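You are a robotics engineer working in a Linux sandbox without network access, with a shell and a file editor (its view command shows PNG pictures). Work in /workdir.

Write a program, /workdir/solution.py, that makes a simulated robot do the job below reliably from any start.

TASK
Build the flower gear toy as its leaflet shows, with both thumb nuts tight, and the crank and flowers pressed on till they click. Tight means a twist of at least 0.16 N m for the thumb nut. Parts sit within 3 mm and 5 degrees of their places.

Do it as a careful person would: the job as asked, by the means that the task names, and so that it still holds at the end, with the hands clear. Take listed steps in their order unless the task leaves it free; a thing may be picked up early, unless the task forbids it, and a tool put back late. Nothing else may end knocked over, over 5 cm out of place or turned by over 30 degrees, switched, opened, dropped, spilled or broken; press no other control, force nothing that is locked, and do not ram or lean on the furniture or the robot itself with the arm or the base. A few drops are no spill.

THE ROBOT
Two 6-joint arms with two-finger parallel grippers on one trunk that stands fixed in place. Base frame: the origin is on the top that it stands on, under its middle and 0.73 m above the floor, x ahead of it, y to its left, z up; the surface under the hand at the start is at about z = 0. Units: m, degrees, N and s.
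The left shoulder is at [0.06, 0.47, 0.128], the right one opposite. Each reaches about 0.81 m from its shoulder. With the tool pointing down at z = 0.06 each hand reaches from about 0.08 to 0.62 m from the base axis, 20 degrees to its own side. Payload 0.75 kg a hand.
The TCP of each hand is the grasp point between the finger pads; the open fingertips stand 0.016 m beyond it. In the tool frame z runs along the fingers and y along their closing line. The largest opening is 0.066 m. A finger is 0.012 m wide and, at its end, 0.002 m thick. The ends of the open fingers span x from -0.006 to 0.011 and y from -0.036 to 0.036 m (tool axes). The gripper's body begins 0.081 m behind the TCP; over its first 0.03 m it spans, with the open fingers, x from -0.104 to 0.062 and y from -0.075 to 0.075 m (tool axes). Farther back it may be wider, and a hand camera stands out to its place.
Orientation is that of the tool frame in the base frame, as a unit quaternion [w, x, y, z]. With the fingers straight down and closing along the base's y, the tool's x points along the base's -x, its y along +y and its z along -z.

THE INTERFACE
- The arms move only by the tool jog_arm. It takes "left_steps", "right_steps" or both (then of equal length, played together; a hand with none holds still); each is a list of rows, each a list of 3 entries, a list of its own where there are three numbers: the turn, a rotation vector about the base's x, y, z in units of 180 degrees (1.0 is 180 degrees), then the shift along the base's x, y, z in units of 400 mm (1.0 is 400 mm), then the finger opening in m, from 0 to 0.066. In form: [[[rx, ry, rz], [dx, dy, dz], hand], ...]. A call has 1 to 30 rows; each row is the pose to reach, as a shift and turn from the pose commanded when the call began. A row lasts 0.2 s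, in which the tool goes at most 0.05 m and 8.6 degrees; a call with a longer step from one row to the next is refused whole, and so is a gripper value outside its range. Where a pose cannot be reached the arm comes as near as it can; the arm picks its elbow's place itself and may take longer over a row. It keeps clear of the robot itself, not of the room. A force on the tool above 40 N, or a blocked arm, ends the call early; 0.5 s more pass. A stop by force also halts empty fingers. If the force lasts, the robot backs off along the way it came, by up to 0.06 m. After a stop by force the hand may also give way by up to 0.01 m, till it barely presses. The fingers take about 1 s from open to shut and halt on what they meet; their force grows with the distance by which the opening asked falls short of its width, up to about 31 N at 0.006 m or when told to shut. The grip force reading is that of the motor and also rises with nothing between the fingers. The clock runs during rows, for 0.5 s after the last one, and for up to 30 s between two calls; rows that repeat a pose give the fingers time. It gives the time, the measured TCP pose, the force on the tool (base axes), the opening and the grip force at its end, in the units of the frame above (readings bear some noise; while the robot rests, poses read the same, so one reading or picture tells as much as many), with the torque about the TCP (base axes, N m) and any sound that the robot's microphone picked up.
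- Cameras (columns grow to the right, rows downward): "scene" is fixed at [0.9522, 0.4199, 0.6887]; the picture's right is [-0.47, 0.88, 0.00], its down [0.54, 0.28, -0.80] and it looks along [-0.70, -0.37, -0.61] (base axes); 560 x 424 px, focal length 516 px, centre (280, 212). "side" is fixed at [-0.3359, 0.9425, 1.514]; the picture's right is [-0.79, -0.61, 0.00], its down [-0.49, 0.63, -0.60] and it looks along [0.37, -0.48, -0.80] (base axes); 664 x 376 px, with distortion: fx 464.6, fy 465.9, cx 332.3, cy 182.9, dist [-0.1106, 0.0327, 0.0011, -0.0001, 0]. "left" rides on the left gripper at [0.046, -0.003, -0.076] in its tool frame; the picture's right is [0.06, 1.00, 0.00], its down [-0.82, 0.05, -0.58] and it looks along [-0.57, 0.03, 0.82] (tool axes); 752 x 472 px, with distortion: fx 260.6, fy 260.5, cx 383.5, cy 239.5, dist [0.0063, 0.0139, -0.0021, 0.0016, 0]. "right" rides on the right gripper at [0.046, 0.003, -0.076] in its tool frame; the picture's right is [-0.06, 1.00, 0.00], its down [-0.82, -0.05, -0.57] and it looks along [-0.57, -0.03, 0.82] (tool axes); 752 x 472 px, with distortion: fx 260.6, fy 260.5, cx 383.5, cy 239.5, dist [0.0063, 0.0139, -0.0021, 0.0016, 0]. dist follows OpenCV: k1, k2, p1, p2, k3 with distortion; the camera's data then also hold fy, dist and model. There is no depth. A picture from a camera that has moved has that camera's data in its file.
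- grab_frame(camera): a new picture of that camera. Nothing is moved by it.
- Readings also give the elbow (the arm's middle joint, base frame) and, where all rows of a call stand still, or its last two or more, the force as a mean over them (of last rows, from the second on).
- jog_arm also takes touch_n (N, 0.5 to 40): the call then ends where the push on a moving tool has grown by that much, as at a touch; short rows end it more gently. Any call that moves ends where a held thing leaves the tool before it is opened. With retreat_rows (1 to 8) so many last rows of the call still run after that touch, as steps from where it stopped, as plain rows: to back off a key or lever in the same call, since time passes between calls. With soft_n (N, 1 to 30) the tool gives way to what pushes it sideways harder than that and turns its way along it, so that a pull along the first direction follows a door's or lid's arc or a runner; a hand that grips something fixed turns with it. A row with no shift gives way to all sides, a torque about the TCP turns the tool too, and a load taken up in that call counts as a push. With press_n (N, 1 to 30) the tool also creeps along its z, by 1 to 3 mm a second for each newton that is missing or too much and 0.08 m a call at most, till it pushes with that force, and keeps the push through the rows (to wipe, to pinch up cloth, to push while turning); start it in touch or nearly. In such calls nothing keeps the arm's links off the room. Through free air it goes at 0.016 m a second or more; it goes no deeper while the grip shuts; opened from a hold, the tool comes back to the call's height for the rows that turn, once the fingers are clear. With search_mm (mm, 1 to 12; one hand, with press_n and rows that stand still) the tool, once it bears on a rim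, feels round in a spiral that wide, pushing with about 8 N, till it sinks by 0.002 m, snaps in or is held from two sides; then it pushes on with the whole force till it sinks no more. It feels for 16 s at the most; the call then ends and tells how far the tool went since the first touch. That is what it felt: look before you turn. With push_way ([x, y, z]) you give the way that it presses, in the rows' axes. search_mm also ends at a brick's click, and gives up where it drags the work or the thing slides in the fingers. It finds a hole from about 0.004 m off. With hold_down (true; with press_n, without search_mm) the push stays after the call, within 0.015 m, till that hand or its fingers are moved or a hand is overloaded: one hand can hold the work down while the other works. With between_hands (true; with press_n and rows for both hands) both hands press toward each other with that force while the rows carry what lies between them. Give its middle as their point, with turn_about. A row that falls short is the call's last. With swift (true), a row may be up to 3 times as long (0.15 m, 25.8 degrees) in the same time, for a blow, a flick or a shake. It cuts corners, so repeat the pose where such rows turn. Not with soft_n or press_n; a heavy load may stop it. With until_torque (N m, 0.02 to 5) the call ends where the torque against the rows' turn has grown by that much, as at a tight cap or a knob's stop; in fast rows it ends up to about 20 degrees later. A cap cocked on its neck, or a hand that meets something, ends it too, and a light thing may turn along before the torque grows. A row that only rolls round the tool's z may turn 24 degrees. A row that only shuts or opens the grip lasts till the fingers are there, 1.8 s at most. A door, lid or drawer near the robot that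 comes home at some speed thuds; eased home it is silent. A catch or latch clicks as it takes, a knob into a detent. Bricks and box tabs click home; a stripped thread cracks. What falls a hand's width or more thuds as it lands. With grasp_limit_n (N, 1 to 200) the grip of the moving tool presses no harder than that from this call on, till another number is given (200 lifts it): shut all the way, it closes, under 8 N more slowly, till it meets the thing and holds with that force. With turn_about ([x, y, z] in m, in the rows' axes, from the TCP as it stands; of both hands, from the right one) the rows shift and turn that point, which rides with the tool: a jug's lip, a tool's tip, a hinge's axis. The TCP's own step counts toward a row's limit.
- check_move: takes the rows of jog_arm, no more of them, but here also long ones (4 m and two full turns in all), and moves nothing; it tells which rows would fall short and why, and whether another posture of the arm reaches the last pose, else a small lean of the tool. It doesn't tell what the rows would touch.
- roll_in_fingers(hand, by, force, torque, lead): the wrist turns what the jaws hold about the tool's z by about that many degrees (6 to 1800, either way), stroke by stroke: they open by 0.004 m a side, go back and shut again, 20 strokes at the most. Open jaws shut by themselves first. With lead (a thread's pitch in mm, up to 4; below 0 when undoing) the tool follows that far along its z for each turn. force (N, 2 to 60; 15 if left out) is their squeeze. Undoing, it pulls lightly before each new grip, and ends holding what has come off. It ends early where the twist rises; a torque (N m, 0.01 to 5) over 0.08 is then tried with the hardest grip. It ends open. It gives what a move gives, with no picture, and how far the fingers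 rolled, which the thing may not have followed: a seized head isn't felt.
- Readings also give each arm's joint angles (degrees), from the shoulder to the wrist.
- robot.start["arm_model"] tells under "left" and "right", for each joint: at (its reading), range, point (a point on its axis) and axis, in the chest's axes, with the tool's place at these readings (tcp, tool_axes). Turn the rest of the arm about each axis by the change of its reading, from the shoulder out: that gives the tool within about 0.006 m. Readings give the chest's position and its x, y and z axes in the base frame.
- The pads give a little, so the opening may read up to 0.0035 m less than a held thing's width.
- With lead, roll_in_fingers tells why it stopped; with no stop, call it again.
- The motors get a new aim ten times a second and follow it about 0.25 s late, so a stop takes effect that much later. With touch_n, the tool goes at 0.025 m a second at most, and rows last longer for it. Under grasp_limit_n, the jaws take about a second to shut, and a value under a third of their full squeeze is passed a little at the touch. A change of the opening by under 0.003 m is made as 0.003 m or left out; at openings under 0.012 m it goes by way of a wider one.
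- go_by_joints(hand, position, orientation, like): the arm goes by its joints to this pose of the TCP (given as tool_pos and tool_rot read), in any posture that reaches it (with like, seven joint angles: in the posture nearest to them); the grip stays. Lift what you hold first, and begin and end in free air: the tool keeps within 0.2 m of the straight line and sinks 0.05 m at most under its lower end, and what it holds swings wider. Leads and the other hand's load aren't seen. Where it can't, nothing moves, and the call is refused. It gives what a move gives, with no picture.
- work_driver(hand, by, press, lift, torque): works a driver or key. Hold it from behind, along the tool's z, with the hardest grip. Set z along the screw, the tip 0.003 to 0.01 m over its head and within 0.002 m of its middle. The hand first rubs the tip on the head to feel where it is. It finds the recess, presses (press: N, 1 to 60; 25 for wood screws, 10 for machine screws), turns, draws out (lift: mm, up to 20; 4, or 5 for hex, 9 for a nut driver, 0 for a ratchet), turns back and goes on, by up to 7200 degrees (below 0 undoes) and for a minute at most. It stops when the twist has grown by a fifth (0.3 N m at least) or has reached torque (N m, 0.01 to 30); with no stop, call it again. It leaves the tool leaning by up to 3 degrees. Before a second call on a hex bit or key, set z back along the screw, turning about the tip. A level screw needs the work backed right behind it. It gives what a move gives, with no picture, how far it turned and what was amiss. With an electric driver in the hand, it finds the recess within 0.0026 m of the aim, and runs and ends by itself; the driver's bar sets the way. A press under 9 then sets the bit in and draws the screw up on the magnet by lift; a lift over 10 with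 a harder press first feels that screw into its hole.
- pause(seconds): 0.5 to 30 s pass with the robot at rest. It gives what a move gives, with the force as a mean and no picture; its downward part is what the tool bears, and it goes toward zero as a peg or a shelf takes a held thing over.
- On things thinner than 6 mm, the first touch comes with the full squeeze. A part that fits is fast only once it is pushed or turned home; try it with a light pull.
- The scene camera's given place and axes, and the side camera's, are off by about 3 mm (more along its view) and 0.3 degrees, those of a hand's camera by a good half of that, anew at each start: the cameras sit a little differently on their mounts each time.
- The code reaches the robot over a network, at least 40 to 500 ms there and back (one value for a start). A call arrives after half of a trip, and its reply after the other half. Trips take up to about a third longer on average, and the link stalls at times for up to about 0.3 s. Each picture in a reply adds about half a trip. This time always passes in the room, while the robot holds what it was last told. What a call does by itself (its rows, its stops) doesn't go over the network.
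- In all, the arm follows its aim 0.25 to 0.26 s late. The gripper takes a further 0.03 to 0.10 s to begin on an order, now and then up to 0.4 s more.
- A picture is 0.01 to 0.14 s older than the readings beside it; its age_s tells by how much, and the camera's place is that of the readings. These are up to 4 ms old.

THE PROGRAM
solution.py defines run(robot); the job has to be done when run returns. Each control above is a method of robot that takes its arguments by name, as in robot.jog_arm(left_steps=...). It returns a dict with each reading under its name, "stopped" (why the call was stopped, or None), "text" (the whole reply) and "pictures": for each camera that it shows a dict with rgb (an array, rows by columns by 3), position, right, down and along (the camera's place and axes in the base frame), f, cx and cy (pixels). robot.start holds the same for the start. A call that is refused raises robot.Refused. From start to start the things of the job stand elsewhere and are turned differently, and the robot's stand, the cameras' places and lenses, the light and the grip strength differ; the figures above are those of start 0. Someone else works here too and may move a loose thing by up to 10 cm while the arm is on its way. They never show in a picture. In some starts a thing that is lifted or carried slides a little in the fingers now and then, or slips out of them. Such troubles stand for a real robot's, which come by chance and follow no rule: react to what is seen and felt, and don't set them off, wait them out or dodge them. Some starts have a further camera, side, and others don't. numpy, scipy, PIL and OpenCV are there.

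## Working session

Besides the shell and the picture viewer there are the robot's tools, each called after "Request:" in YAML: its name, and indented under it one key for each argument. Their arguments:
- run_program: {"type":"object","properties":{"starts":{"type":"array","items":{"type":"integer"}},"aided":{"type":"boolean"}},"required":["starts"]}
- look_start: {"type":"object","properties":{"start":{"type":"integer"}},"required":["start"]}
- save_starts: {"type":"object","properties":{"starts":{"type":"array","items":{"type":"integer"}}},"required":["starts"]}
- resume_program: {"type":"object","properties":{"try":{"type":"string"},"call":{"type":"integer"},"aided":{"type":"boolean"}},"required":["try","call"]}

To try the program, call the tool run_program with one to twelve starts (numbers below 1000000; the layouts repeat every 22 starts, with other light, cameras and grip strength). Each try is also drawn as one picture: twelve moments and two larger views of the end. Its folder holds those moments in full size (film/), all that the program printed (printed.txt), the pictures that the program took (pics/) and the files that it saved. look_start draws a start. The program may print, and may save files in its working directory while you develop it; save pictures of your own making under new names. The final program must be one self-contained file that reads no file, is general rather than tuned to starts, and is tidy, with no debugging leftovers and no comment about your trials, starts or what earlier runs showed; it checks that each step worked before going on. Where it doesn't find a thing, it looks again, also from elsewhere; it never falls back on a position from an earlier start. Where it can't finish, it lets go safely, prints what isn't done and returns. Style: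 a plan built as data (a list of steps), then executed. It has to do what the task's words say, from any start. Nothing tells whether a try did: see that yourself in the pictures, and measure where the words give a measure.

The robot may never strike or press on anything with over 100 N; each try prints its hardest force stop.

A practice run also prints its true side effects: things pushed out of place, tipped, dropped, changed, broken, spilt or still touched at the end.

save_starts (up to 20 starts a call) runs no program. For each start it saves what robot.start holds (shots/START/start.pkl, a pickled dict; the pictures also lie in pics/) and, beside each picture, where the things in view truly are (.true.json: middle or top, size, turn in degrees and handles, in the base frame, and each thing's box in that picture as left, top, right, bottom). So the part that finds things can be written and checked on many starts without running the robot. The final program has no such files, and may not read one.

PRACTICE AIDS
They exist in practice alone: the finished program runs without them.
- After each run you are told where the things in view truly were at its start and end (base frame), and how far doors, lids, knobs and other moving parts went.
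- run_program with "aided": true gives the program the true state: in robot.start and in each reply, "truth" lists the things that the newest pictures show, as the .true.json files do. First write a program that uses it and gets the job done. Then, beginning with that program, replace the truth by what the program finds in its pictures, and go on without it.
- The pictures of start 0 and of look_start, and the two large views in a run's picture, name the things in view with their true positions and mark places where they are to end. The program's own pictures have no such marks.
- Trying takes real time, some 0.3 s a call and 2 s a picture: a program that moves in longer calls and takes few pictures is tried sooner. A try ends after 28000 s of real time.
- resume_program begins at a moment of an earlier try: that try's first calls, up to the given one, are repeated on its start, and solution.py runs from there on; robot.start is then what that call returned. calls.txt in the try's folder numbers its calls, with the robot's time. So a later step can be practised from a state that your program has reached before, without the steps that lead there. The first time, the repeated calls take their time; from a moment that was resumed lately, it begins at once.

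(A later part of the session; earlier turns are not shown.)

View /workdir/tmp/a.png

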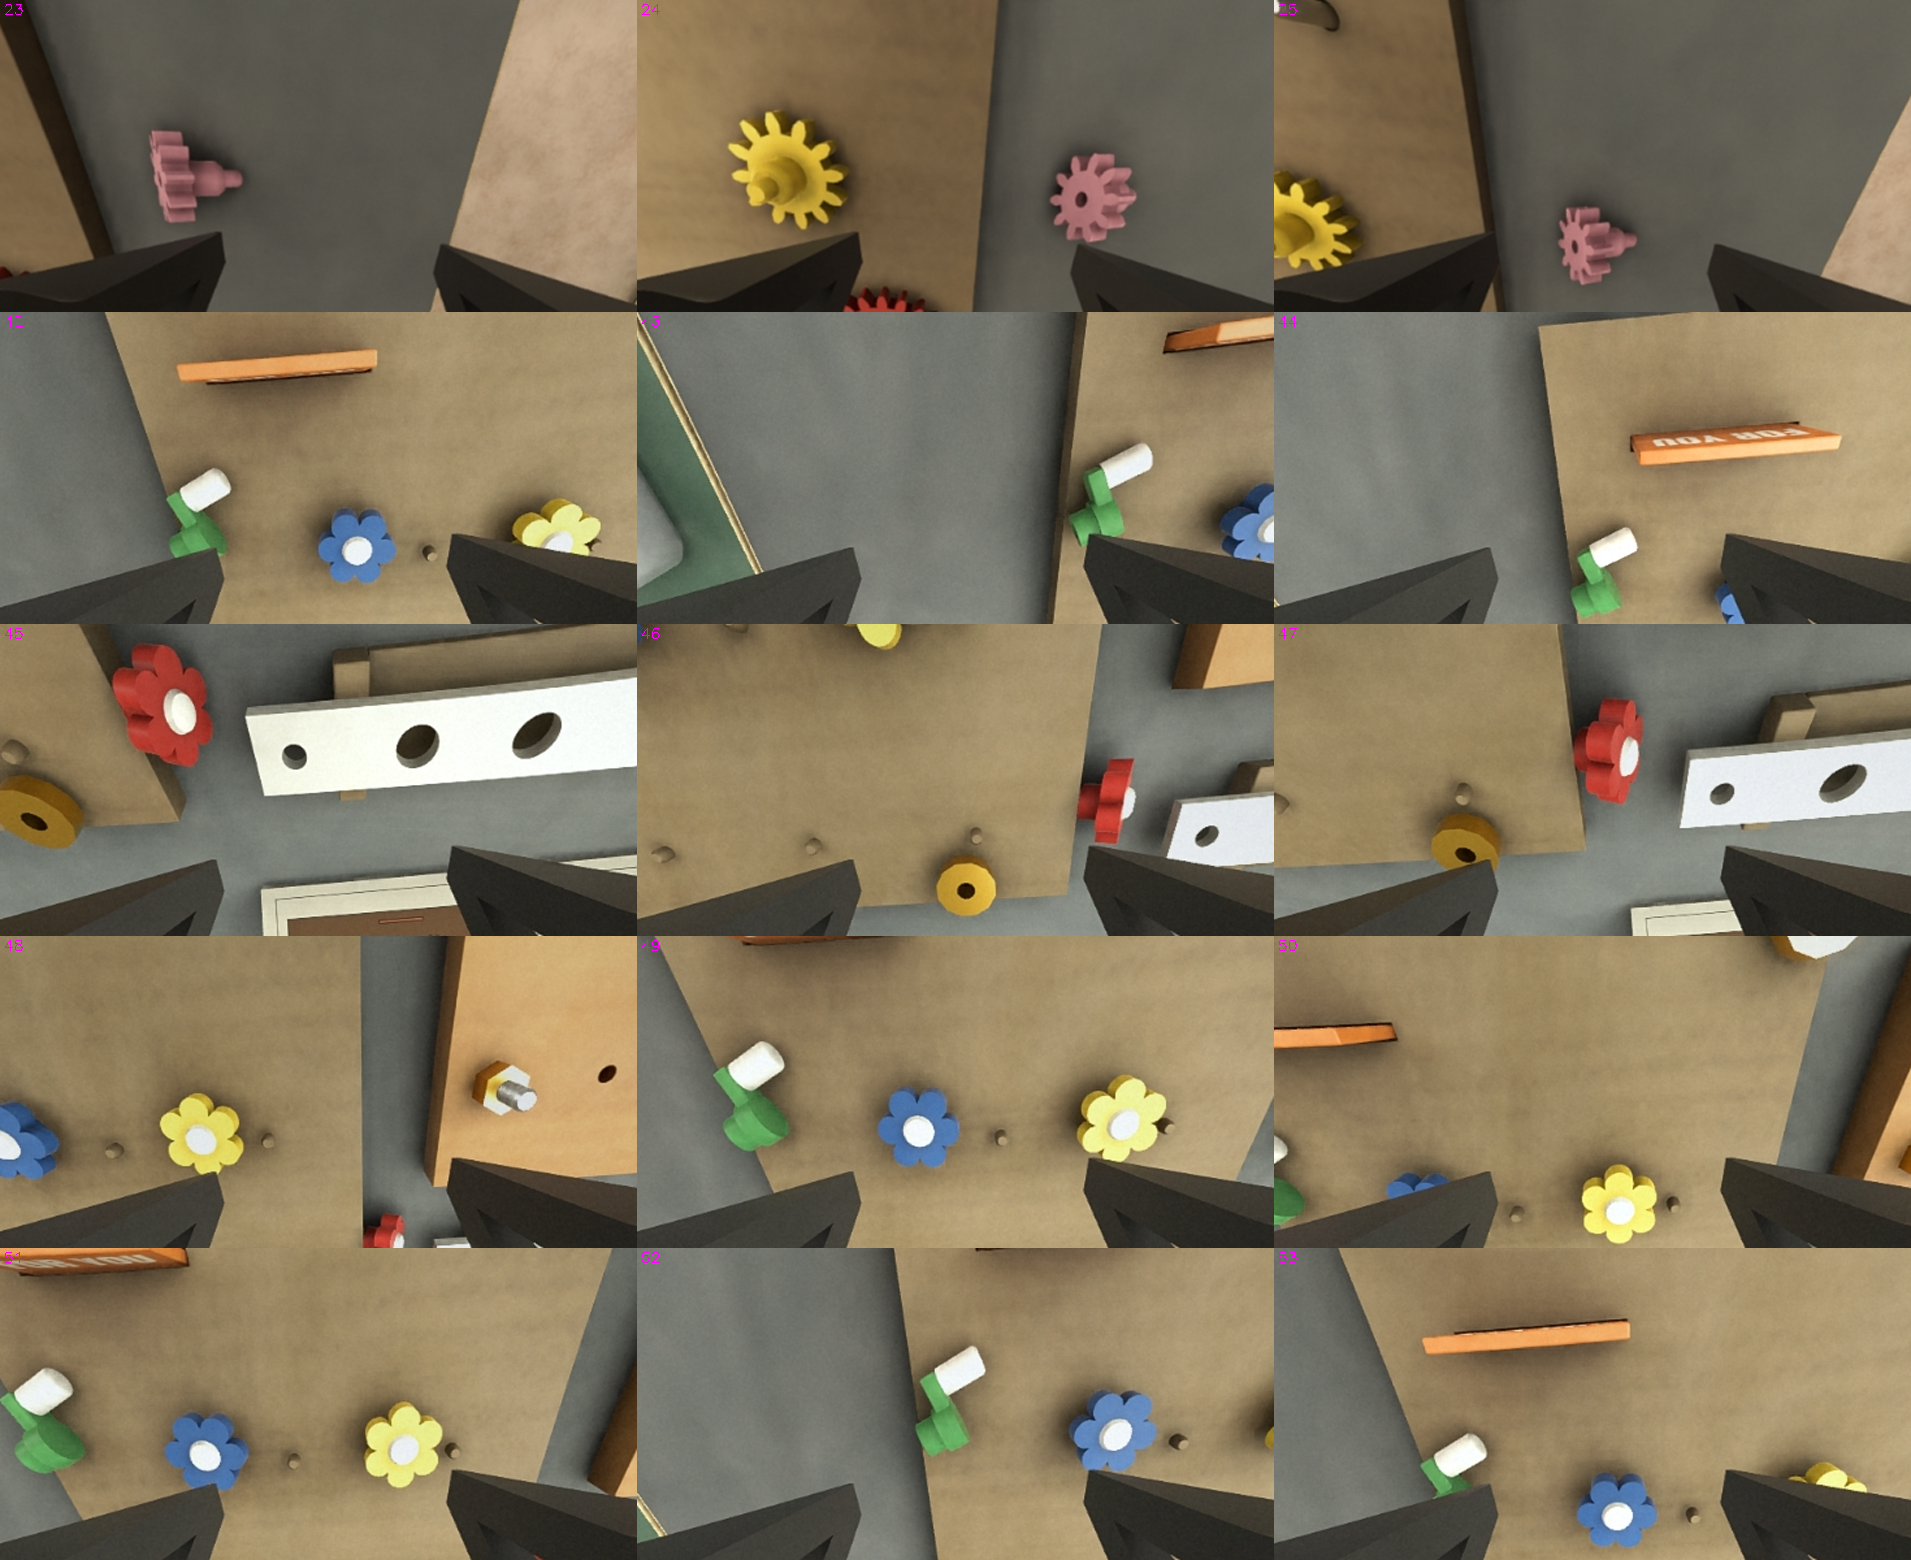

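```bash
cd /workdir; ls; wc -l src/*.py dev/*.py; cat src/a_geom.py src/b_kin.py src/c_things.py
```

```text
dev
pics
runs
shots
solution.py
src
start0
tmp
  172 src/a_geom.py
   91 src/b_kin.py
   12 src/c_things.py
  121 src/d_sight.py
  219 src/e_survey.py
  102 src/f_arm.py
   43 dev/exp_data.py
   98 dev/geo0.py
   40 dev/lib0.py
   17 dev/mont.py
   61 dev/off.py
   18 dev/rec.py
  994 total
import cv2
import numpy as np
from scipy.spatial.transform import Rotation

DEG = np.pi / 180
X, Y, Z = np.eye(3)


# ---------------------------------------------------------------- geometry

def unit(v):
    return v / np.maximum(np.linalg.norm(v, axis=-1, keepdims=True), 1e-12)


def length(v):
    return float(np.linalg.norm(v))


def angle_between(a, b):
    return float(np.arccos(np.clip(unit(a) @ unit(b), -1, 1)))


def wrapped(angle, period=2 * np.pi):
    return (angle + period / 2) % period - period / 2


def heading(angle):
    return np.array([np.cos(angle), np.sin(angle), 0.0])


def turn(vector):
    return cv2.Rodrigues(np.asarray(vector, float))[0]


def turn_vector(matrix):
    return Rotation.from_matrix(matrix).as_rotvec()


def turn_onto(a, b):
    """The smallest turn that takes direction a onto direction b."""
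    axis = np.cross(a, b)
    if length(axis) < 1e-9:
        axis = np.cross(a, X if abs(a[0]) < 0.9 else Y)
    return turn(unit(axis) * angle_between(a, b))


def pose(place=(0, 0, 0), axes=np.eye(3)):
    result = np.eye(4)
    result[:3, :3], result[:3, 3] = axes, place
    return result


def flat_pose(x, y, yaw, z=0.0):
    return pose((x, y, z), turn(Z * yaw))


def inverse(frame):
    return pose(-frame[:3, 3] @ frame[:3, :3], frame[:3, :3].T)


def placed(frame, points):
    return np.asarray(points, float) @ frame[:3, :3].T + frame[:3, 3]


def shifted(frame, shift):
    return pose(frame[:3, 3] + shift, frame[:3, :3])


def nudged(frame, twist):
    """The frame after a shift and a turn about its own origin, both in outer axes."""
    return pose(frame[:3, 3] + twist[:3], turn(twist[3:]) @ frame[:3, :3])


def twist_between(start, end):
    return np.r_[end[:3, 3] - start[:3, 3], turn_vector(end[:3, :3] @ start[:3, :3].T)]


def cross_matrix(v):
    return np.array([[0, -v[2], v[1]], [v[2], 0, -v[0]], [-v[1], v[0], 0]])


def yaw_of(frame):
    return float(np.arctan2(frame[1, 0], frame[0, 0]))


def circle(radius, centre=(0, 0), corners=32, start=0.0):
    angles = start + np.arange(corners) * 2 * np.pi / corners
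    return np.c_[np.cos(angles), np.sin(angles)] * radius + centre


def oblong(long, wide, centre=(0, 0)):
    return np.array([[-1, -1], [1, -1], [1, 1], [-1, 1]]) * [long / 2, wide / 2] + centre


def lifted(outline, z):
    return np.c_[outline, np.full(len(outline), float(z))]


def along_outline(outline, step):
    """Evenly spaced points of a closed outline, their directions and their sides' numbers."""
    sides = np.roll(outline, -1, 0) - outline
    ends = np.cumsum(np.linalg.norm(sides, axis=1))
    count = max(int(ends[-1] / step), 10)
    at = (np.arange(count) + 0.5) * ends[-1] / count
    side = np.searchsorted(ends, at)
    ways = unit(sides)[side]
    return outline[side] + sides[side] - ways * (ends[side] - at)[:, None], ways, side


class Shape:
    """A solid of convex prisms (outline, bottom, top, white) along z, with rims of holes (outline, z, facing)."""

    def __init__(self, prisms, rims=(), step=1.0):
        self.prisms = [(p + (False,))[:4] for p in prisms]
        self.step = step
        self.corners = [np.r_[lifted(o, z0), lifted(o, z1)] for o, z0, z1, _ in self.prisms]
        self.white = [p[3] for p in self.prisms]
        self.points = np.concatenate(self.corners)
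        self.middle = (self.points.min(0) + self.points.max(0)) / 2
        self.radius = np.linalg.norm(self.points - self.middle, axis=1).max()
        planes, self.first, points, ways, faces = [], [], [], [], []
        for outline, z0, z1, _ in self.prisms:
            first, sides = len(planes), len(outline)
            self.first.append(first)
            outward = np.cross(lifted(unit(np.roll(outline, -1, 0) - outline), 0), Z)
            planes += list(np.c_[outward, (outward[:, :2] * outline).sum(1)]) + [[0, 0, -1, -z0], [0, 0, 1, z1]]
            at, way, side = along_outline(outline, step)
            for z, cap, sense in ((z0, sides, -1), (z1, sides + 1, 1)):
                points.append(lifted(at, z))
                ways.append(lifted(way, 0) * sense)
                faces.append(np.c_[np.full(len(side), cap), side] + first)
            for z in np.arange(z0 + min(step, z1 - z0) / 2, z1, step):
                points.append(lifted(outline, z))
                ways.append(np.tile(Z, (sides, 1)))
                faces.append(np.c_[np.roll(np.arange(sides), 1), np.arange(sides)] + first)
        self.planes = np.array(planes, float)
        points, ways, faces = map(np.concatenate, (points, ways, faces))
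        bare = self.depths(points + 0.02 * self.planes[faces, :3].sum(1)) < 0
        self.edge_points, self.edge_ways, self.edge_faces = points[bare], ways[bare], faces[bare]
        self.rims = [(lifted(at, z), lifted(way, 0) * -facing, facing)
                     for outline, z, facing in rims for at, way, _ in [along_outline(outline, step)]]

    def depths(self, points):
        """How deep each point lies in the solid; below zero outside it."""
        heights = points @ self.planes[:, :3].T - self.planes[:, 3]
        return -np.maximum.reduceat(heights, self.first, axis=1).min(1)

    def first_hit(self, eye, points):
        """Where the rays from the eye enter the solid: 1 at the point, infinity for a miss."""
        slope = (points - eye) @ self.planes[:, :3].T
        slope[np.abs(slope) < 1e-9] = 1e-9
        at = (self.planes[:, 3] - self.planes[:, :3] @ eye) / slope
        enter = np.maximum.reduceat(np.where(slope < 0, at, -np.inf), self.first, axis=1)
        leave = np.minimum.reduceat(np.where(slope > 0, at, np.inf), self.first, axis=1)
        return np.where((enter < leave) & (leave > 0), enter, np.inf).min(1)

    def edges(self, eye):
        """The edge points seen from the eye, their directions, and which of them bound the silhouette."""
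        facing = (self.planes[:, :3] @ eye > self.planes[:, 3])[self.edge_faces]
        upright = self.edge_ways[:, 2] != 0
        keep = np.where(upright, facing[:, 0] != facing[:, 1], facing.any(1))
        points = [self.edge_points[keep]]
        ways = [(self.edge_ways * np.where(facing[:, 0], 1, -1)[:, None])[keep]]
        for at, way, side in self.rims:
            if (eye[2] - at[0, 2]) * side > 0:
                points.append(at)
                ways.append(way)
        points, ways = np.concatenate(points), np.concatenate(ways)
        distance = np.linalg.norm(points - eye, axis=1)
        hit = self.first_hit(eye, points + 0.05 * unit(np.cross(points - eye, ways)))
        seen = hit > 1 - 0.6 / distance
        return points[seen], ways[seen], np.isinf(hit[seen])
from a_geom import *


# ---------------------------------------------------------------- the arms' build

SIDE = {"left": 1, "right": -1}
SHOULDER = np.array([60.0, 470.0, 128.0])
UPPER_ARM, FOREARM, HAND = np.array([60.0, 0.0, 300.0]), 300.0, 199.7
JOINT_RANGE = np.array([[-170, -98, 12, -165, 14, -168], [170, 67, 165, 165, 121, 168]]) * DEG
USUAL_LOAD = np.array([0.0, 7.0, 4.0, 0.0, 0.0, 0.0])


def shoulder_of(hand):
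    return SHOULDER * [1, SIDE[hand], 1]


def forward(hand, joints):
    """The tool's pose at these joint angles, with a point on each joint's axis and the axes."""
    roll = -SIDE[hand] * Z
    place, axes, points, lines = shoulder_of(hand), np.eye(3), [], []
    links = ((roll, 0 * Z), (Y, UPPER_ARM), (Y, FOREARM * Z), (roll, 0 * Z), (Y, 0 * Z), (roll, HAND * Z))
    for angle, (line, link) in zip(joints, links):
        points.append(place)
        lines.append(axes @ line)
        axes = axes @ turn(line * angle)
        place = place + axes @ link
    return pose(place, axes), np.array(points), np.array(lines)


def jacobian(place, points, lines):
    return np.r_[np.cross(lines, place - points).T, lines.T]


def backward(hand, tool, roll_near=0.0):
    """The joint angles for a pose of the tool (elbow up, wrist unflipped), or None out of reach."""
    wrist = tool[:3, 3] - HAND * tool[:3, 2] - shoulder_of(hand)
    upper, span = length(UPPER_ARM), length(wrist)
    if not 150 < span < upper + FOREARM - 1:
        return None
    kink = np.arctan2(UPPER_ARM[0], UPPER_ARM[2])
    bend = np.arccos((span ** 2 - upper ** 2 - FOREARM ** 2) / (2 * upper * FOREARM))
    lean = np.arctan2(length(wrist[:2]), wrist[2]) - np.arctan2(FOREARM * np.sin(bend), upper + FOREARM * np.cos(bend))
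    waist = np.arctan2(wrist[1], wrist[0])
    rest = (turn(Z * waist) @ turn(Y * (lean + bend))).T @ tool[:3, :3]
    sense = -SIDE[hand]
    roll = roll_near + wrapped(sense * np.arctan2(rest[2, 1], -rest[2, 0]) - roll_near)
    return np.array([sense * waist, lean - kink, bend + kink, sense * np.arctan2(rest[1, 2], rest[0, 2]),
                     np.arccos(np.clip(rest[2, 2], -1, 1)), roll])


def in_range(joints):
    return joints is not None and bool(((joints > JOINT_RANGE[0]) & (joints < JOINT_RANGE[1])).all())


def gravity_load(tool, points, lines):
    """The torque of the arm's weight on each joint, in N m."""
    masses = ((0.6 * points[2] + 0.4 * points[1], 0.8, 1), (0.5 * (points[2] + points[4]), 0.8, 2),
              (0.55 * points[4] + 0.45 * tool[:3, 3], 1.0, 5))
    return sum(0.0098 * mass * (np.cross(centre - points, -Z) * lines).sum(1) * (np.arange(6) <= last)
               for centre, mass, last in masses)


def hanging(yaw, pitch=0.0):
    """Tool axes with the fingers down and the camera looking along yaw; pitch leans the fingers that way."""
    return turn(Z * yaw) @ turn(-Y * pitch) @ np.diag([-1.0, 1.0, -1.0])


# Sections of a finger in the tool's axes: z, x from and to, y from and to (beyond half the opening).
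FINGER = np.array([[15.0, -1.6, 8.4, 0.0, 0.9], [-30.0, -18.0, 18.0, 4.5, 21.0], [-50.0, -25.5, 29.5, 6.0, 27.0],
                   [-72.0, -25.5, 29.5, 6.0, 27.0]])
FINGER_EDGES = np.array([[[8.35, 0.85, 15.0], [15.25, 16.53, -20.0]], [[-14.35, 3.51, -20.0], [-1.59, -0.06, 15.0]],
                         [[-0.5, 0.0, 14.9], [6.5, 0.0, 14.9]]])
CAMERA_SEAT = {"left": pose((46.2, -2.5, -77.3), turn(np.array([-28.05, -26.4, 83.62]) * DEG)),
               "right": pose((46.5, 3.0, -77.3), turn(np.array([-26.81, -28.51, 90.25]) * DEG))}


def on_fingers(points, width):
    """Points of one finger, for both fingers at this opening."""
    return [(points + Y * width / 2) * [1, side, 1] for side in (1, -1)]


def finger_hulls(width):
    rings = [np.array([[x, y, z] for x in (x0, x1) for y in (y0, y1)]) for z, x0, x1, y0, y1 in FINGER]
    return [hull for low, high in zip(rings, rings[1:]) for hull in on_fingers(np.r_[low, high], width)]


def finger_edges(width):
    shares = np.linspace(0.05, 0.95, 14)[:, None]
    points = np.concatenate([start + shares * (end - start) for start, end in FINGER_EDGES])
    ways = np.repeat(unit(FINGER_EDGES[:, 1] - FINGER_EDGES[:, 0]), len(shares), 0)
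    return np.concatenate(on_fingers(points, width)), np.r_[-ways, ways * [1, -1, 1]]
from b_kin import *


# ---------------------------------------------------------------- the things' sizes (mm)

BASE_SIZE, BASE_TOP, AXLE_LINE = (320.0, 116.0), 24.0, 12.0
HOLES = {"green": -94.2, "red": -42.6, "yellow": 6.0, "blue": 51.6, "pink": 94.2}
POSTS = {"left": -140.0, "right": 140.0}
SLOT = oblong(60.6, 4.8, (0, -44))
BOARD_SIZE, BOARD_TOP = (240.0, 220.0), 17.0
STRIP_SIZE, STRIP_THICK, REST_TOP = (310.0, 30.0), 7.0, 14.0
STRIP_HOLES = [circle(7.75, (u, 0)) for u in HOLES.values()] + [circle(4.5, (u, 0)) for u in POSTS.values()]
```

```bash
cd /workdir; cat src/d_sight.py src/e_survey.py src/f_arm.py
```

```text
from c_things import *


# ---------------------------------------------------------------- pictures

def reported_pose(picture):
    axes = np.column_stack([picture["right"], picture["down"], picture["along"]])
    return pose(np.array(picture["position"]) * 1000, Rotation.from_matrix(axes).as_matrix())


class View:
    """A hand camera's picture, freed of distortion, with the camera's pose."""

    def __init__(self, hand, picture, joints, width):
        self.hand, self.joints, self.width = hand, joints, width
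        self.focal = np.array([picture["f"], picture.get("fy", picture["f"])])
        self.centre = np.array([picture["cx"], picture["cy"]])
        lens = np.array([[self.focal[0], 0, self.centre[0]], [0, self.focal[1], self.centre[1]], [0, 0, 1]])
        self.size = np.array(picture["rgb"].shape[1::-1])
        maps = cv2.initUndistortRectifyMap(lens, np.array(picture.get("dist", [0.0] * 5)), None, lens,
                                           tuple(self.size), cv2.CV_32FC1)
        self.rgb = cv2.remap(picture["rgb"], *maps, cv2.INTER_CUBIC)
        inside = cv2.remap(np.ones(self.rgb.shape[:2], np.uint8), *maps, cv2.INTER_NEAREST)
        self.blind = 1 - cv2.erode(inside, np.ones((5, 5)), borderValue=0)
        self.smooth = cv2.GaussianBlur(self.rgb.astype(np.float32), (0, 0), 0.6)
        self.pose = reported_pose(picture)

    @property
    def eye(self):
        return self.pose[:3, 3]

    def ahead(self, points):
        return (points - self.eye) @ self.pose[:3, :3]

    def pixels(self, points):
        local = self.ahead(points)
        return local[..., :2] / np.maximum(local[..., 2:], 1.0) * self.focal + self.centre

    def rays(self, pixels):
        flat = (np.asarray(pixels, float) - self.centre) / self.focal
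        return unit(np.concatenate([flat, np.ones_like(flat[..., :1])], -1) @ self.pose[:3, :3].T)

    def on_level(self, pixels, z):
        rays = self.rays(pixels)
        return self.eye + rays * ((z - self.eye[2]) / np.minimum(rays[..., 2:], -1e-3))

    def shows(self, points, blind=None):
        at = self.pixels(np.atleast_2d(points))[None]
        return sampled(self.blind if blind is None else blind, at, cv2.INTER_NEAREST, 1)[0] == 0

    def paint(self, mask, corners, value=1, origin=(0, 0)):
        """Fills the outline of a convex body, given by its corners."""
        corners = corners[self.ahead(corners)[:, 2] > 8]
        if len(corners) > 2:
            at = np.round(np.clip(self.pixels(corners) - origin, -5000, 5000) * 16).astype(np.int32)
            cv2.fillConvexPoly(mask, cv2.convexHull(at), value, shift=4)


def sampled(image, pixels, method=cv2.INTER_LINEAR, outside=0):
    pixels = np.clip(pixels, -1e4, 1e4).astype(np.float32)
    return cv2.remap(image, pixels[..., 0], pixels[..., 1], method, borderValue=outside)


class Edges:
    """Model edge points matched to the steps that a picture shows across them.

    A one-channel image has to fall outward; in a colour image any step counts."""

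    def __init__(self, view, image, points, ways, reach, least=4.0, blind=None):
        blind = view.blind if blind is None else blind
        self.view = view
        self.open = view.shows(points, blind) if len(points) else np.zeros(0, bool)
        self.found = self.open.copy()
        self.pixels, self.normals = np.zeros((2, len(points), 2))
        self.offsets, self.strength = np.zeros((2, len(points)))
        if not self.open.any():
            return
        at = view.pixels(points[self.open])
        tangents = unit(view.pixels(points[self.open] + 0.01 * ways[self.open]) - at)
        normals = np.c_[-tangents[:, 1], tangents[:, 0]]
        steps = np.arange(-np.ceil(reach) - 1, np.ceil(reach) + 1.1, 0.5)
        lines = at[:, None] + steps[:, None] * normals[:, None]
        profile = sum(sampled(image, lines + side * tangents[:, None]) for side in (-0.8, 0, 0.8)) / 3
        fall = profile[:, :-2] - profile[:, 2:]
        fall = np.linalg.norm(fall, axis=2) if fall.ndim == 3 else fall
        fall[sampled(blind, lines[:, 1:-1], cv2.INTER_NEAREST, 1) > 0] = np.nan
        before, here, after = fall[:, :-2], fall[:, 1:-1], fall[:, 2:]
        peaks = (here >= before) & (here >= after) & (here > least)
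        best = np.argmax(np.where(peaks, here * np.exp(-0.5 * (steps[2:-2] / reach) ** 2), 0), 1)
        rows = np.arange(len(at))
        before, here, after = (np.nan_to_num(a[rows, best]) for a in (before, here, after))
        offsets = steps[best + 2] + 0.25 * (before - after) / np.minimum(before - 2 * here + after, -1e-6)
        self.found[self.open] = peaks[rows, best]
        self.offsets[self.open], self.strength[self.open] = offsets, here
        self.pixels[self.open], self.normals[self.open] = at + offsets[:, None] * normals, normals

    def share(self, within=1.0):
        return float((self.found & (np.abs(self.offsets) < within)).sum() / max(self.open.sum(), 1))

    def misfit(self, points):
        """For the matched points: the gaps to the picture's edges, and how a shift of each closes them."""
        points, normals = points[self.found], self.normals[self.found] * self.view.focal
        local = self.view.ahead(points)
        gaps = ((self.pixels[self.found] - self.view.pixels(points)) * self.normals[self.found]).sum(1)
        slope = np.c_[normals, -(normals * local[:, :2]).sum(1) / local[:, 2]] / local[:, 2:]
        return gaps, slope @ self.view.pose[:3, :3].T, points


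def twist_slope(slope, points, about):
    return np.c_[slope, np.cross(points - about, slope)]


def robust_weights(gaps, scale):
    return 1 / (1 + (gaps / scale) ** 2) ** 2 / scale ** 2


def shrinking(reach, last=2.0):
    reaches = [last, last]
    while reaches[0] < reach:
        reaches.insert(0, reaches[0] * 1.7)
    return reaches
from d_sight import *


# ---------------------------------------------------------------- where the hands and the fixtures truly are

class Fixture:
    """A flat thing on the table whose edges tell a camera where it is."""

    def __init__(self, size, foot, top, colour, holes=()):
        self.size, self.top, self.colour = size, top, np.float32(colour)
        outlines = [(oblong(*size), 4.0, 1)] + [(hole, 1.5, -1) for hole in holes]
        parts = [(lifted(at, top), lifted(way, 0) * sense, np.full(len(at), (top - foot) * (sense > 0)))
                 for outline, step, sense in outlines for at, way, _ in [along_outline(outline, step)]]
        self.points, self.ways, self.drops = (np.concatenate(column) for column in zip(*parts))

    def edges(self, view, frame):
        """Edge points with their directions and numbers. A side face in view shows at its top or at its foot."""
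        points, ways = placed(frame, self.points), self.ways @ frame[:3, :3].T
        feet = points - self.drops[:, None] * Z
        faced = (self.drops > 0) & ((np.cross(ways, Z) * (view.eye - points)).sum(1) > 0)
        along = unit(view.pixels(points + 0.1 * ways) - view.pixels(points))
        apart = np.abs((along[:, ::-1] * [-1, 1] * (view.pixels(feet) - view.pixels(points))).sum(1))
        tops, both = np.flatnonzero(~faced | (apart > 4) | (apart < 0.5)), np.flatnonzero(faced & (apart > 4))
        numbers = np.r_[tops, both]
        return np.r_[self.points[tops], self.points[both] - self.drops[both, None] * Z], self.ways[numbers], numbers


WARM, PALE = (1, 0, -0.7), (0, 0.3, 0.7)
FIXTURES = {
    "base": Fixture(BASE_SIZE, 0, BASE_TOP, WARM, [SLOT] + [circle(3.1, (u, AXLE_LINE)) for u in HOLES.values()]),
    "gear board": Fixture(BOARD_SIZE, 0, BOARD_TOP, WARM),
    "flower board": Fixture(BOARD_SIZE, 0, BOARD_TOP, WARM),
    "strip": Fixture(STRIP_SIZE, REST_TOP, REST_TOP + STRIP_THICK, PALE, STRIP_HOLES),
}
OFFSET, FLEX, STAND, LOCAL, MOUNT = slice(0, 6), slice(6, 12), slice(12, 15), slice(15, 21), slice(21, 27)
ARM_SPREAD = np.r_[[2.5 * DEG] * 6, [0.15 * DEG] * 6, [1.5] * 3, [0.3] * 3, [0.07 * DEG] * 3, [2.0] * 3, [0.2 * DEG] * 3]


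class Survey:
    """One Kalman filter for each arm's errors, its camera's seat, and the fixtures' places."""

    def __init__(self):
        self.slots, self.known = {}, set()
        spreads = []
        for name in list(SIDE) + list(FIXTURES):
            spread = ARM_SPREAD if name in SIDE else [30.0, 30.0, 0.2]
            self.slots[name] = np.arange(len(spread)) + len(spreads)
            spreads += list(spread)
        self.state, self.cover = np.zeros(len(spreads)), np.diag(np.square(spreads))
        self.last_seen_from = {hand: 0 * Z for hand in SIDE}

    def frame(self, name):
        return flat_pose(*self.state[self.slots[name]])

    def doubt(self, name, shift, yaw):
        slot = self.slots[name]
        self.cover[slot, slot] += np.square([shift, shift, yaw])

    def put(self, name, x, y, yaw):
        slot = self.slots[name]
        self.state[slot] = x, y, yaw
        self.cover[slot, :] = self.cover[:, slot] = 0
        self.doubt(name, 20.0, 0.1)
        self.known.add(name)

    def _bend(self, hand, joints):
        errors = self.state[self.slots[hand]]
        return errors[OFFSET] + errors[FLEX] * (gravity_load(*forward(hand, joints)) - USUAL_LOAD)

    def _local(self, hand):
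        return nudged(np.eye(4), self.state[self.slots[hand]][LOCAL])

    def mount(self, hand):
        return nudged(CAMERA_SEAT[hand], self.state[self.slots[hand]][MOUNT])

    def tool(self, hand, joints):
        """The tool's true pose at these readings."""
        tool = forward(hand, joints + self._bend(hand, joints))[0]
        return shifted(tool, self.state[self.slots[hand]][STAND]) @ self._local(hand)

    def joints_for(self, hand, tool, roll_near=0.0):
        """The readings at which the tool truly has this pose, or None out of reach."""
        tool = shifted(tool @ inverse(self._local(hand)), -self.state[self.slots[hand]][STAND])
        true = backward(hand, tool, roll_near)
        if true is None:
            return None
        return true - self._bend(hand, true - self.state[self.slots[hand]][OFFSET])

    def _camera_slope(self, view):
        """How the camera shifts and turns with each entry of the state."""
        tool = self.tool(view.hand, view.joints)
        view.pose = tool @ self.mount(view.hand)
        _, points, lines = forward(view.hand, view.joints + self._bend(view.hand, view.joints))
        joints = jacobian(view.eye, points, lines)
        own = np.kron(np.eye(2), tool[:3, :3])
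        local = own.copy()
        local[:3, 3:] = -cross_matrix(view.eye - tool[:3, 3]) @ tool[:3, :3]
        slope = np.zeros((6, len(self.state)))
        load = gravity_load(*forward(view.hand, view.joints)) - USUAL_LOAD
        slope[:, self.slots[view.hand]] = np.c_[joints, joints * load, np.eye(6)[:, :3], local, own]
        return slope

    def _fixture_slope(self, name, slope, points, view, camera):
        rows = -twist_slope(slope, points, view.eye) @ camera
        rows[:, self.slots[name]] += twist_slope(slope, points, self.frame(name)[:3, 3])[:, [0, 1, 5]]
        return rows

    def advance(self, view, strain=1.0):
        """The local error fades with the way gone since the last picture."""
        tool = forward(view.hand, view.joints)[0]
        marker = tool[:3, 3] + 100 * tool[:3, 0]
        keep = 0.9 * np.exp(-length(marker - self.last_seen_from[view.hand]) / 80)
        self.last_seen_from[view.hand] = marker
        slot = self.slots[view.hand][LOCAL]
        self.state[slot] *= keep
        self.cover[slot, :] *= keep
        self.cover[:, slot] *= keep
        self.cover[slot, slot] += ARM_SPREAD[LOCAL] ** 2 * (strain ** 2 - keep ** 2)
        view.pose = self.tool(view.hand, view.joints) @ self.mount(view.hand)

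    def hide_fingers(self, view):
        fingers, tool = np.zeros_like(view.blind), view.pose @ inverse(self.mount(view.hand))
        for hull in finger_hulls(view.width):
            view.paint(fingers, placed(tool, hull))
        fingers[int(0.8 * len(fingers)):] = 1
        view.blind |= cv2.dilate(fingers, np.ones((5, 5)))

    def seat_camera(self, view):
        """Fits the fingers' edges, which tells how the camera sits on the hand. Gives the share that fits."""
        points, ways = finger_edges(view.width)
        image, slot = -16 * np.sqrt(np.maximum(view.smooth.max(2), 1)), self.slots[view.hand][MOUNT]
        before, prior = self.state.copy(), np.linalg.inv(self.cover)
        for reach in shrinking(25):
            view.pose = self.mount(view.hand)
            edges = Edges(view, image, points, ways, reach)
            for _ in range(3):
                gaps, slope, at = edges.misfit(points)
                rows = np.zeros((len(gaps), len(before)))
                rows[:, slot] = -twist_slope(slope, at, view.eye)
                weighted = rows.T * robust_weights(gaps, reach / 2.5)
                information = prior + weighted @ rows
                self.state += np.linalg.solve(information, weighted @ gaps + prior @ (before - self.state))
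                view.pose = self.mount(view.hand)
        if edges.share() > 0.6:
            self.cover = np.linalg.inv(information)
        else:
            self.state = before
        return edges.share()

    def _match(self, view, name, reach, blind):
        frame, fixture = self.frame(name), FIXTURES[name]
        points, ways, numbers = fixture.edges(view, frame)
        edges = Edges(view, view.smooth @ fixture.colour, placed(frame, points), ways @ frame[:3, :3].T, reach, blind=blind)
        return edges, points, numbers

    def _reach(self, view, name, blind):
        """How far from the model its edges may lie in the picture; None if too little of it is in view."""
        edges, points, _ = self._match(view, name, 2, blind)
        if edges.open.sum() < 20:
            return None
        edges.found = edges.open
        _, slope, points = edges.misfit(placed(self.frame(name), points))
        rows = self._fixture_slope(name, slope, points, view, self._camera_slope(view))
        return float(np.clip(3 * np.sqrt(np.percentile(((rows @ self.cover) * rows).sum(1), 75)), 3, 30))

    def _share(self, view, name, blind):
        edges, _, numbers = self._match(view, name, 2, blind)
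        return len(set(numbers[edges.found & (np.abs(edges.offsets) < 1)])) / max(len(set(numbers[edges.open])), 1)

    def locate(self, view, names, blind=None):
        """Fits the fixtures' edges in a picture. Tells for each one in view whether it did fit."""
        reaches = {name: reach for name in names for reach in [self._reach(view, name, blind)] if reach}
        if not reaches:
            return {}
        before, prior = self.state.copy(), np.linalg.inv(self.cover)
        for reach in shrinking(max(reaches.values())):
            matches = {name: self._match(view, name, reach, blind) for name in reaches}
            for _ in range(3):
                camera = self._camera_slope(view)
                information, pull = prior.copy(), prior @ (before - self.state)
                for name, (edges, points, _) in matches.items():
                    gaps, slope, points = edges.misfit(placed(self.frame(name), points))
                    rows = self._fixture_slope(name, slope, points, view, camera)
                    weighted = rows.T * robust_weights(gaps, reach / 2.5) * np.minimum(edges.strength[edges.found] / 12, 1)
                    information += weighted @ rows
                    pull += weighted @ gaps
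                self.state += np.linalg.solve(information, pull)
            self._camera_slope(view)
        shares = {name: self._share(view, name, blind) for name in reaches}
        view.surprise, view.shares = float((self.state - before) @ prior @ (self.state - before)), shares
        worst = min(shares, key=shares.get)
        if shares[worst] > 0.5:
            self.cover = np.linalg.inv(information)
            return dict.fromkeys(shares, True)
        self.state = before
        self._camera_slope(view)
        return {worst: False, **self.locate(view, set(reaches) - {worst}, blind)}

    def search(self, view, name, near, span=(70, 70), yaws=np.arange(-104, -75, 2) * DEG):
        """Finds a fixture's oblong in a picture by its colour, and takes that as its place."""
        fixture, cell, rim = FIXTURES[name], 2.0, 8.0
        image, seen = view.smooth @ fixture.colour, (view.blind == 0).astype(np.float32)
        inner = tuple(int(side / cell) | 1 for side in fixture.size)
        bands = [tuple(side + int(grow * rim / cell) for side in inner) for grow in (-2, 0, 2)]
        extent = [np.arange(-half, half + 1, cell) for half in np.array(fixture.size) / 2 + max(span) + rim]
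        grid = np.stack([*np.meshgrid(*extent), np.full((len(extent[1]), len(extent[0])), fixture.top)], -1)
        best = (-np.inf, None)
        for yaw in yaws:
            points = placed(flat_pose(*near, yaw), grid)
            at = view.pixels(points)
            weight = sampled(seen, at)
            sums = [cv2.boxFilter(np.dstack([sampled(image, at) * weight, weight]), -1, band, normalize=False,
                                  borderType=cv2.BORDER_CONSTANT) for band in bands]
            inside, outside = sums[1] - sums[0], sums[2] - sums[1]
            score = inside[..., 0] / (inside[..., 1] + 50) - outside[..., 0] / (outside[..., 1] + 1)
            score[(np.abs(points[..., :2] - near) > span).any(-1)] = -np.inf
            index = np.unravel_index(np.argmax(score), score.shape)
            best = max(best, (score[index], (*points[index][:2], yaw)), key=lambda entry: entry[0])
        self.put(name, *best[1])
from e_survey import *


# ---------------------------------------------------------------- moving an arm

SAG = np.array([0, -0.2, 0, 0, 0, 0]) * DEG
STICK = np.array([0.2, 0.75, 0.4, 0.3, 0.25, 0.2]) * DEG
OPEN = 66.0


def read_pose(reply, hand):
    w, x, y, z = reply[hand + "_tool_rot"]
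    return pose(np.array(reply[hand + "_tool_pos"]) * 1000, Rotation.from_quat([x, y, z, w]).as_matrix())


def read_joints(reply, hand):
    """The joint angles, sharpened by the tool's reading."""
    joints = np.delete(reply[hand + "_joint angles"], 2) * DEG
    tool, points, lines = forward(hand, joints)
    trust = 1 / np.r_[[0.08] * 3, [0.04 * DEG] * 3, [0.035 * DEG] * 6]
    rows = np.r_[jacobian(tool[:3, 3], points, lines), np.eye(6)] * trust[:, None]
    return joints + np.linalg.lstsq(rows, np.r_[twist_between(tool, read_pose(reply, hand)), np.zeros(6)] * trust,
                                    rcond=None)[0]


def sag(hand, joints):
    return SAG * gravity_load(*forward(hand, joints))


class Arm:
    """One arm. It keeps track of its aim, which leads the soft joints by their sag and their sticking."""

    def __init__(self, robot, hand, survey):
        self.robot, self.hand, self.survey = robot, hand, survey
        self.grip = OPEN
        self.take(robot.start)
        self.aim = self.joints.copy()
        self.seats = []

    def take(self, reply):
        self.reply = reply
        self.joints = read_joints(reply, self.hand)
        self.width = reply[self.hand + "_width"] * 1000

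    @property
    def tool(self):
        return self.survey.tool(self.hand, self.joints)

    def joints_for(self, tool):
        return self.survey.joints_for(self.hand, tool)

    def send(self, aims, grip=None, **options):
        """Plays aims (joint angles), one a row. Gives why it was stopped, or None."""
        self.grip = self.grip if grip is None else float(np.clip(grip, 0, OPEN))
        aims = [row for last, aim in zip([self.aim] + aims, aims) for row in joint_path(self.hand, last, aim, 48.0, 8.3)]
        for first in range(0, len(aims), 30):
            start, part = forward(self.hand, self.aim)[0], aims[first:first + 30]
            twists = [twist_between(start, forward(self.hand, aim)[0]) for aim in part]
            rows = [[list(twist[3:] / np.pi), list(twist[:3] / 400), self.grip / 1000] for twist in twists]
            self.take(self.robot.jog_arm(**{self.hand + "_steps": rows}, **options))
            self.aim = part[-1]
            if self.reply["stopped"]:
                self.aim = self.joints + sag(self.hand, self.joints)
                return self.reply["stopped"]
        return None

    def reset_aim(self):
        """Sets the aim outright, where a call has left it unknown."""
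        self.aim = self.joints + sag(self.hand, self.joints)
        aim = forward(self.hand, self.aim)[0]
        x, y, z, w = Rotation.from_matrix(aim[:3, :3]).as_quat()
        self.take(self.robot.go_by_joints(hand=self.hand, position=list(aim[:3, 3] / 1000), orientation=[w, x, y, z],
                                          like=list(np.insert(self.aim, 2, 0) / DEG)))

    def follow(self, path, grip=None, rest=1, **options):
        """Leads the joints along a path of readings."""
        last, aims = self.joints, []
        lead = np.clip(self.aim - last - sag(self.hand, last), -STICK, STICK)
        for joints in path:
            lead, last = np.clip(lead + 3 * (joints - last), -STICK, STICK), joints
            aims.append(joints + sag(self.hand, joints) + lead)
        return self.send(aims + aims[-1:] * rest, grip, **options)

    def look(self):
        picture = self.robot.grab_frame(camera=self.hand)["pictures"][self.hand]
        camera, seat = reported_pose(picture), CAMERA_SEAT[self.hand]
        self.seats.append(twist_between(seat, inverse(read_pose(self.reply, self.hand)) @ camera))
        self.joints = backward(self.hand, camera @ inverse(nudged(seat, np.mean(self.seats, 0))), self.joints[5])
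        return View(self.hand, picture, self.joints, self.width)


def joint_path(hand, start, end, stride=40.0, swing=7.0):
    """Steps straight through the joints' space, none too long for a row."""
    count = 1
    while True:
        path = [start + (end - start) * k / count for k in range(count + 1)]
        tools = [forward(hand, joints)[0] for joints in path]
        twists = np.array([twist_between(a, b) for a, b in zip(tools, tools[1:])])
        over = max(np.linalg.norm(twists[:, :3], axis=1).max() / stride, np.linalg.norm(twists[:, 3:], axis=1).max() / (swing * DEG))
        if over <= 1:
            return path[1:]
        count = max(count + 1, int(count * over))
```

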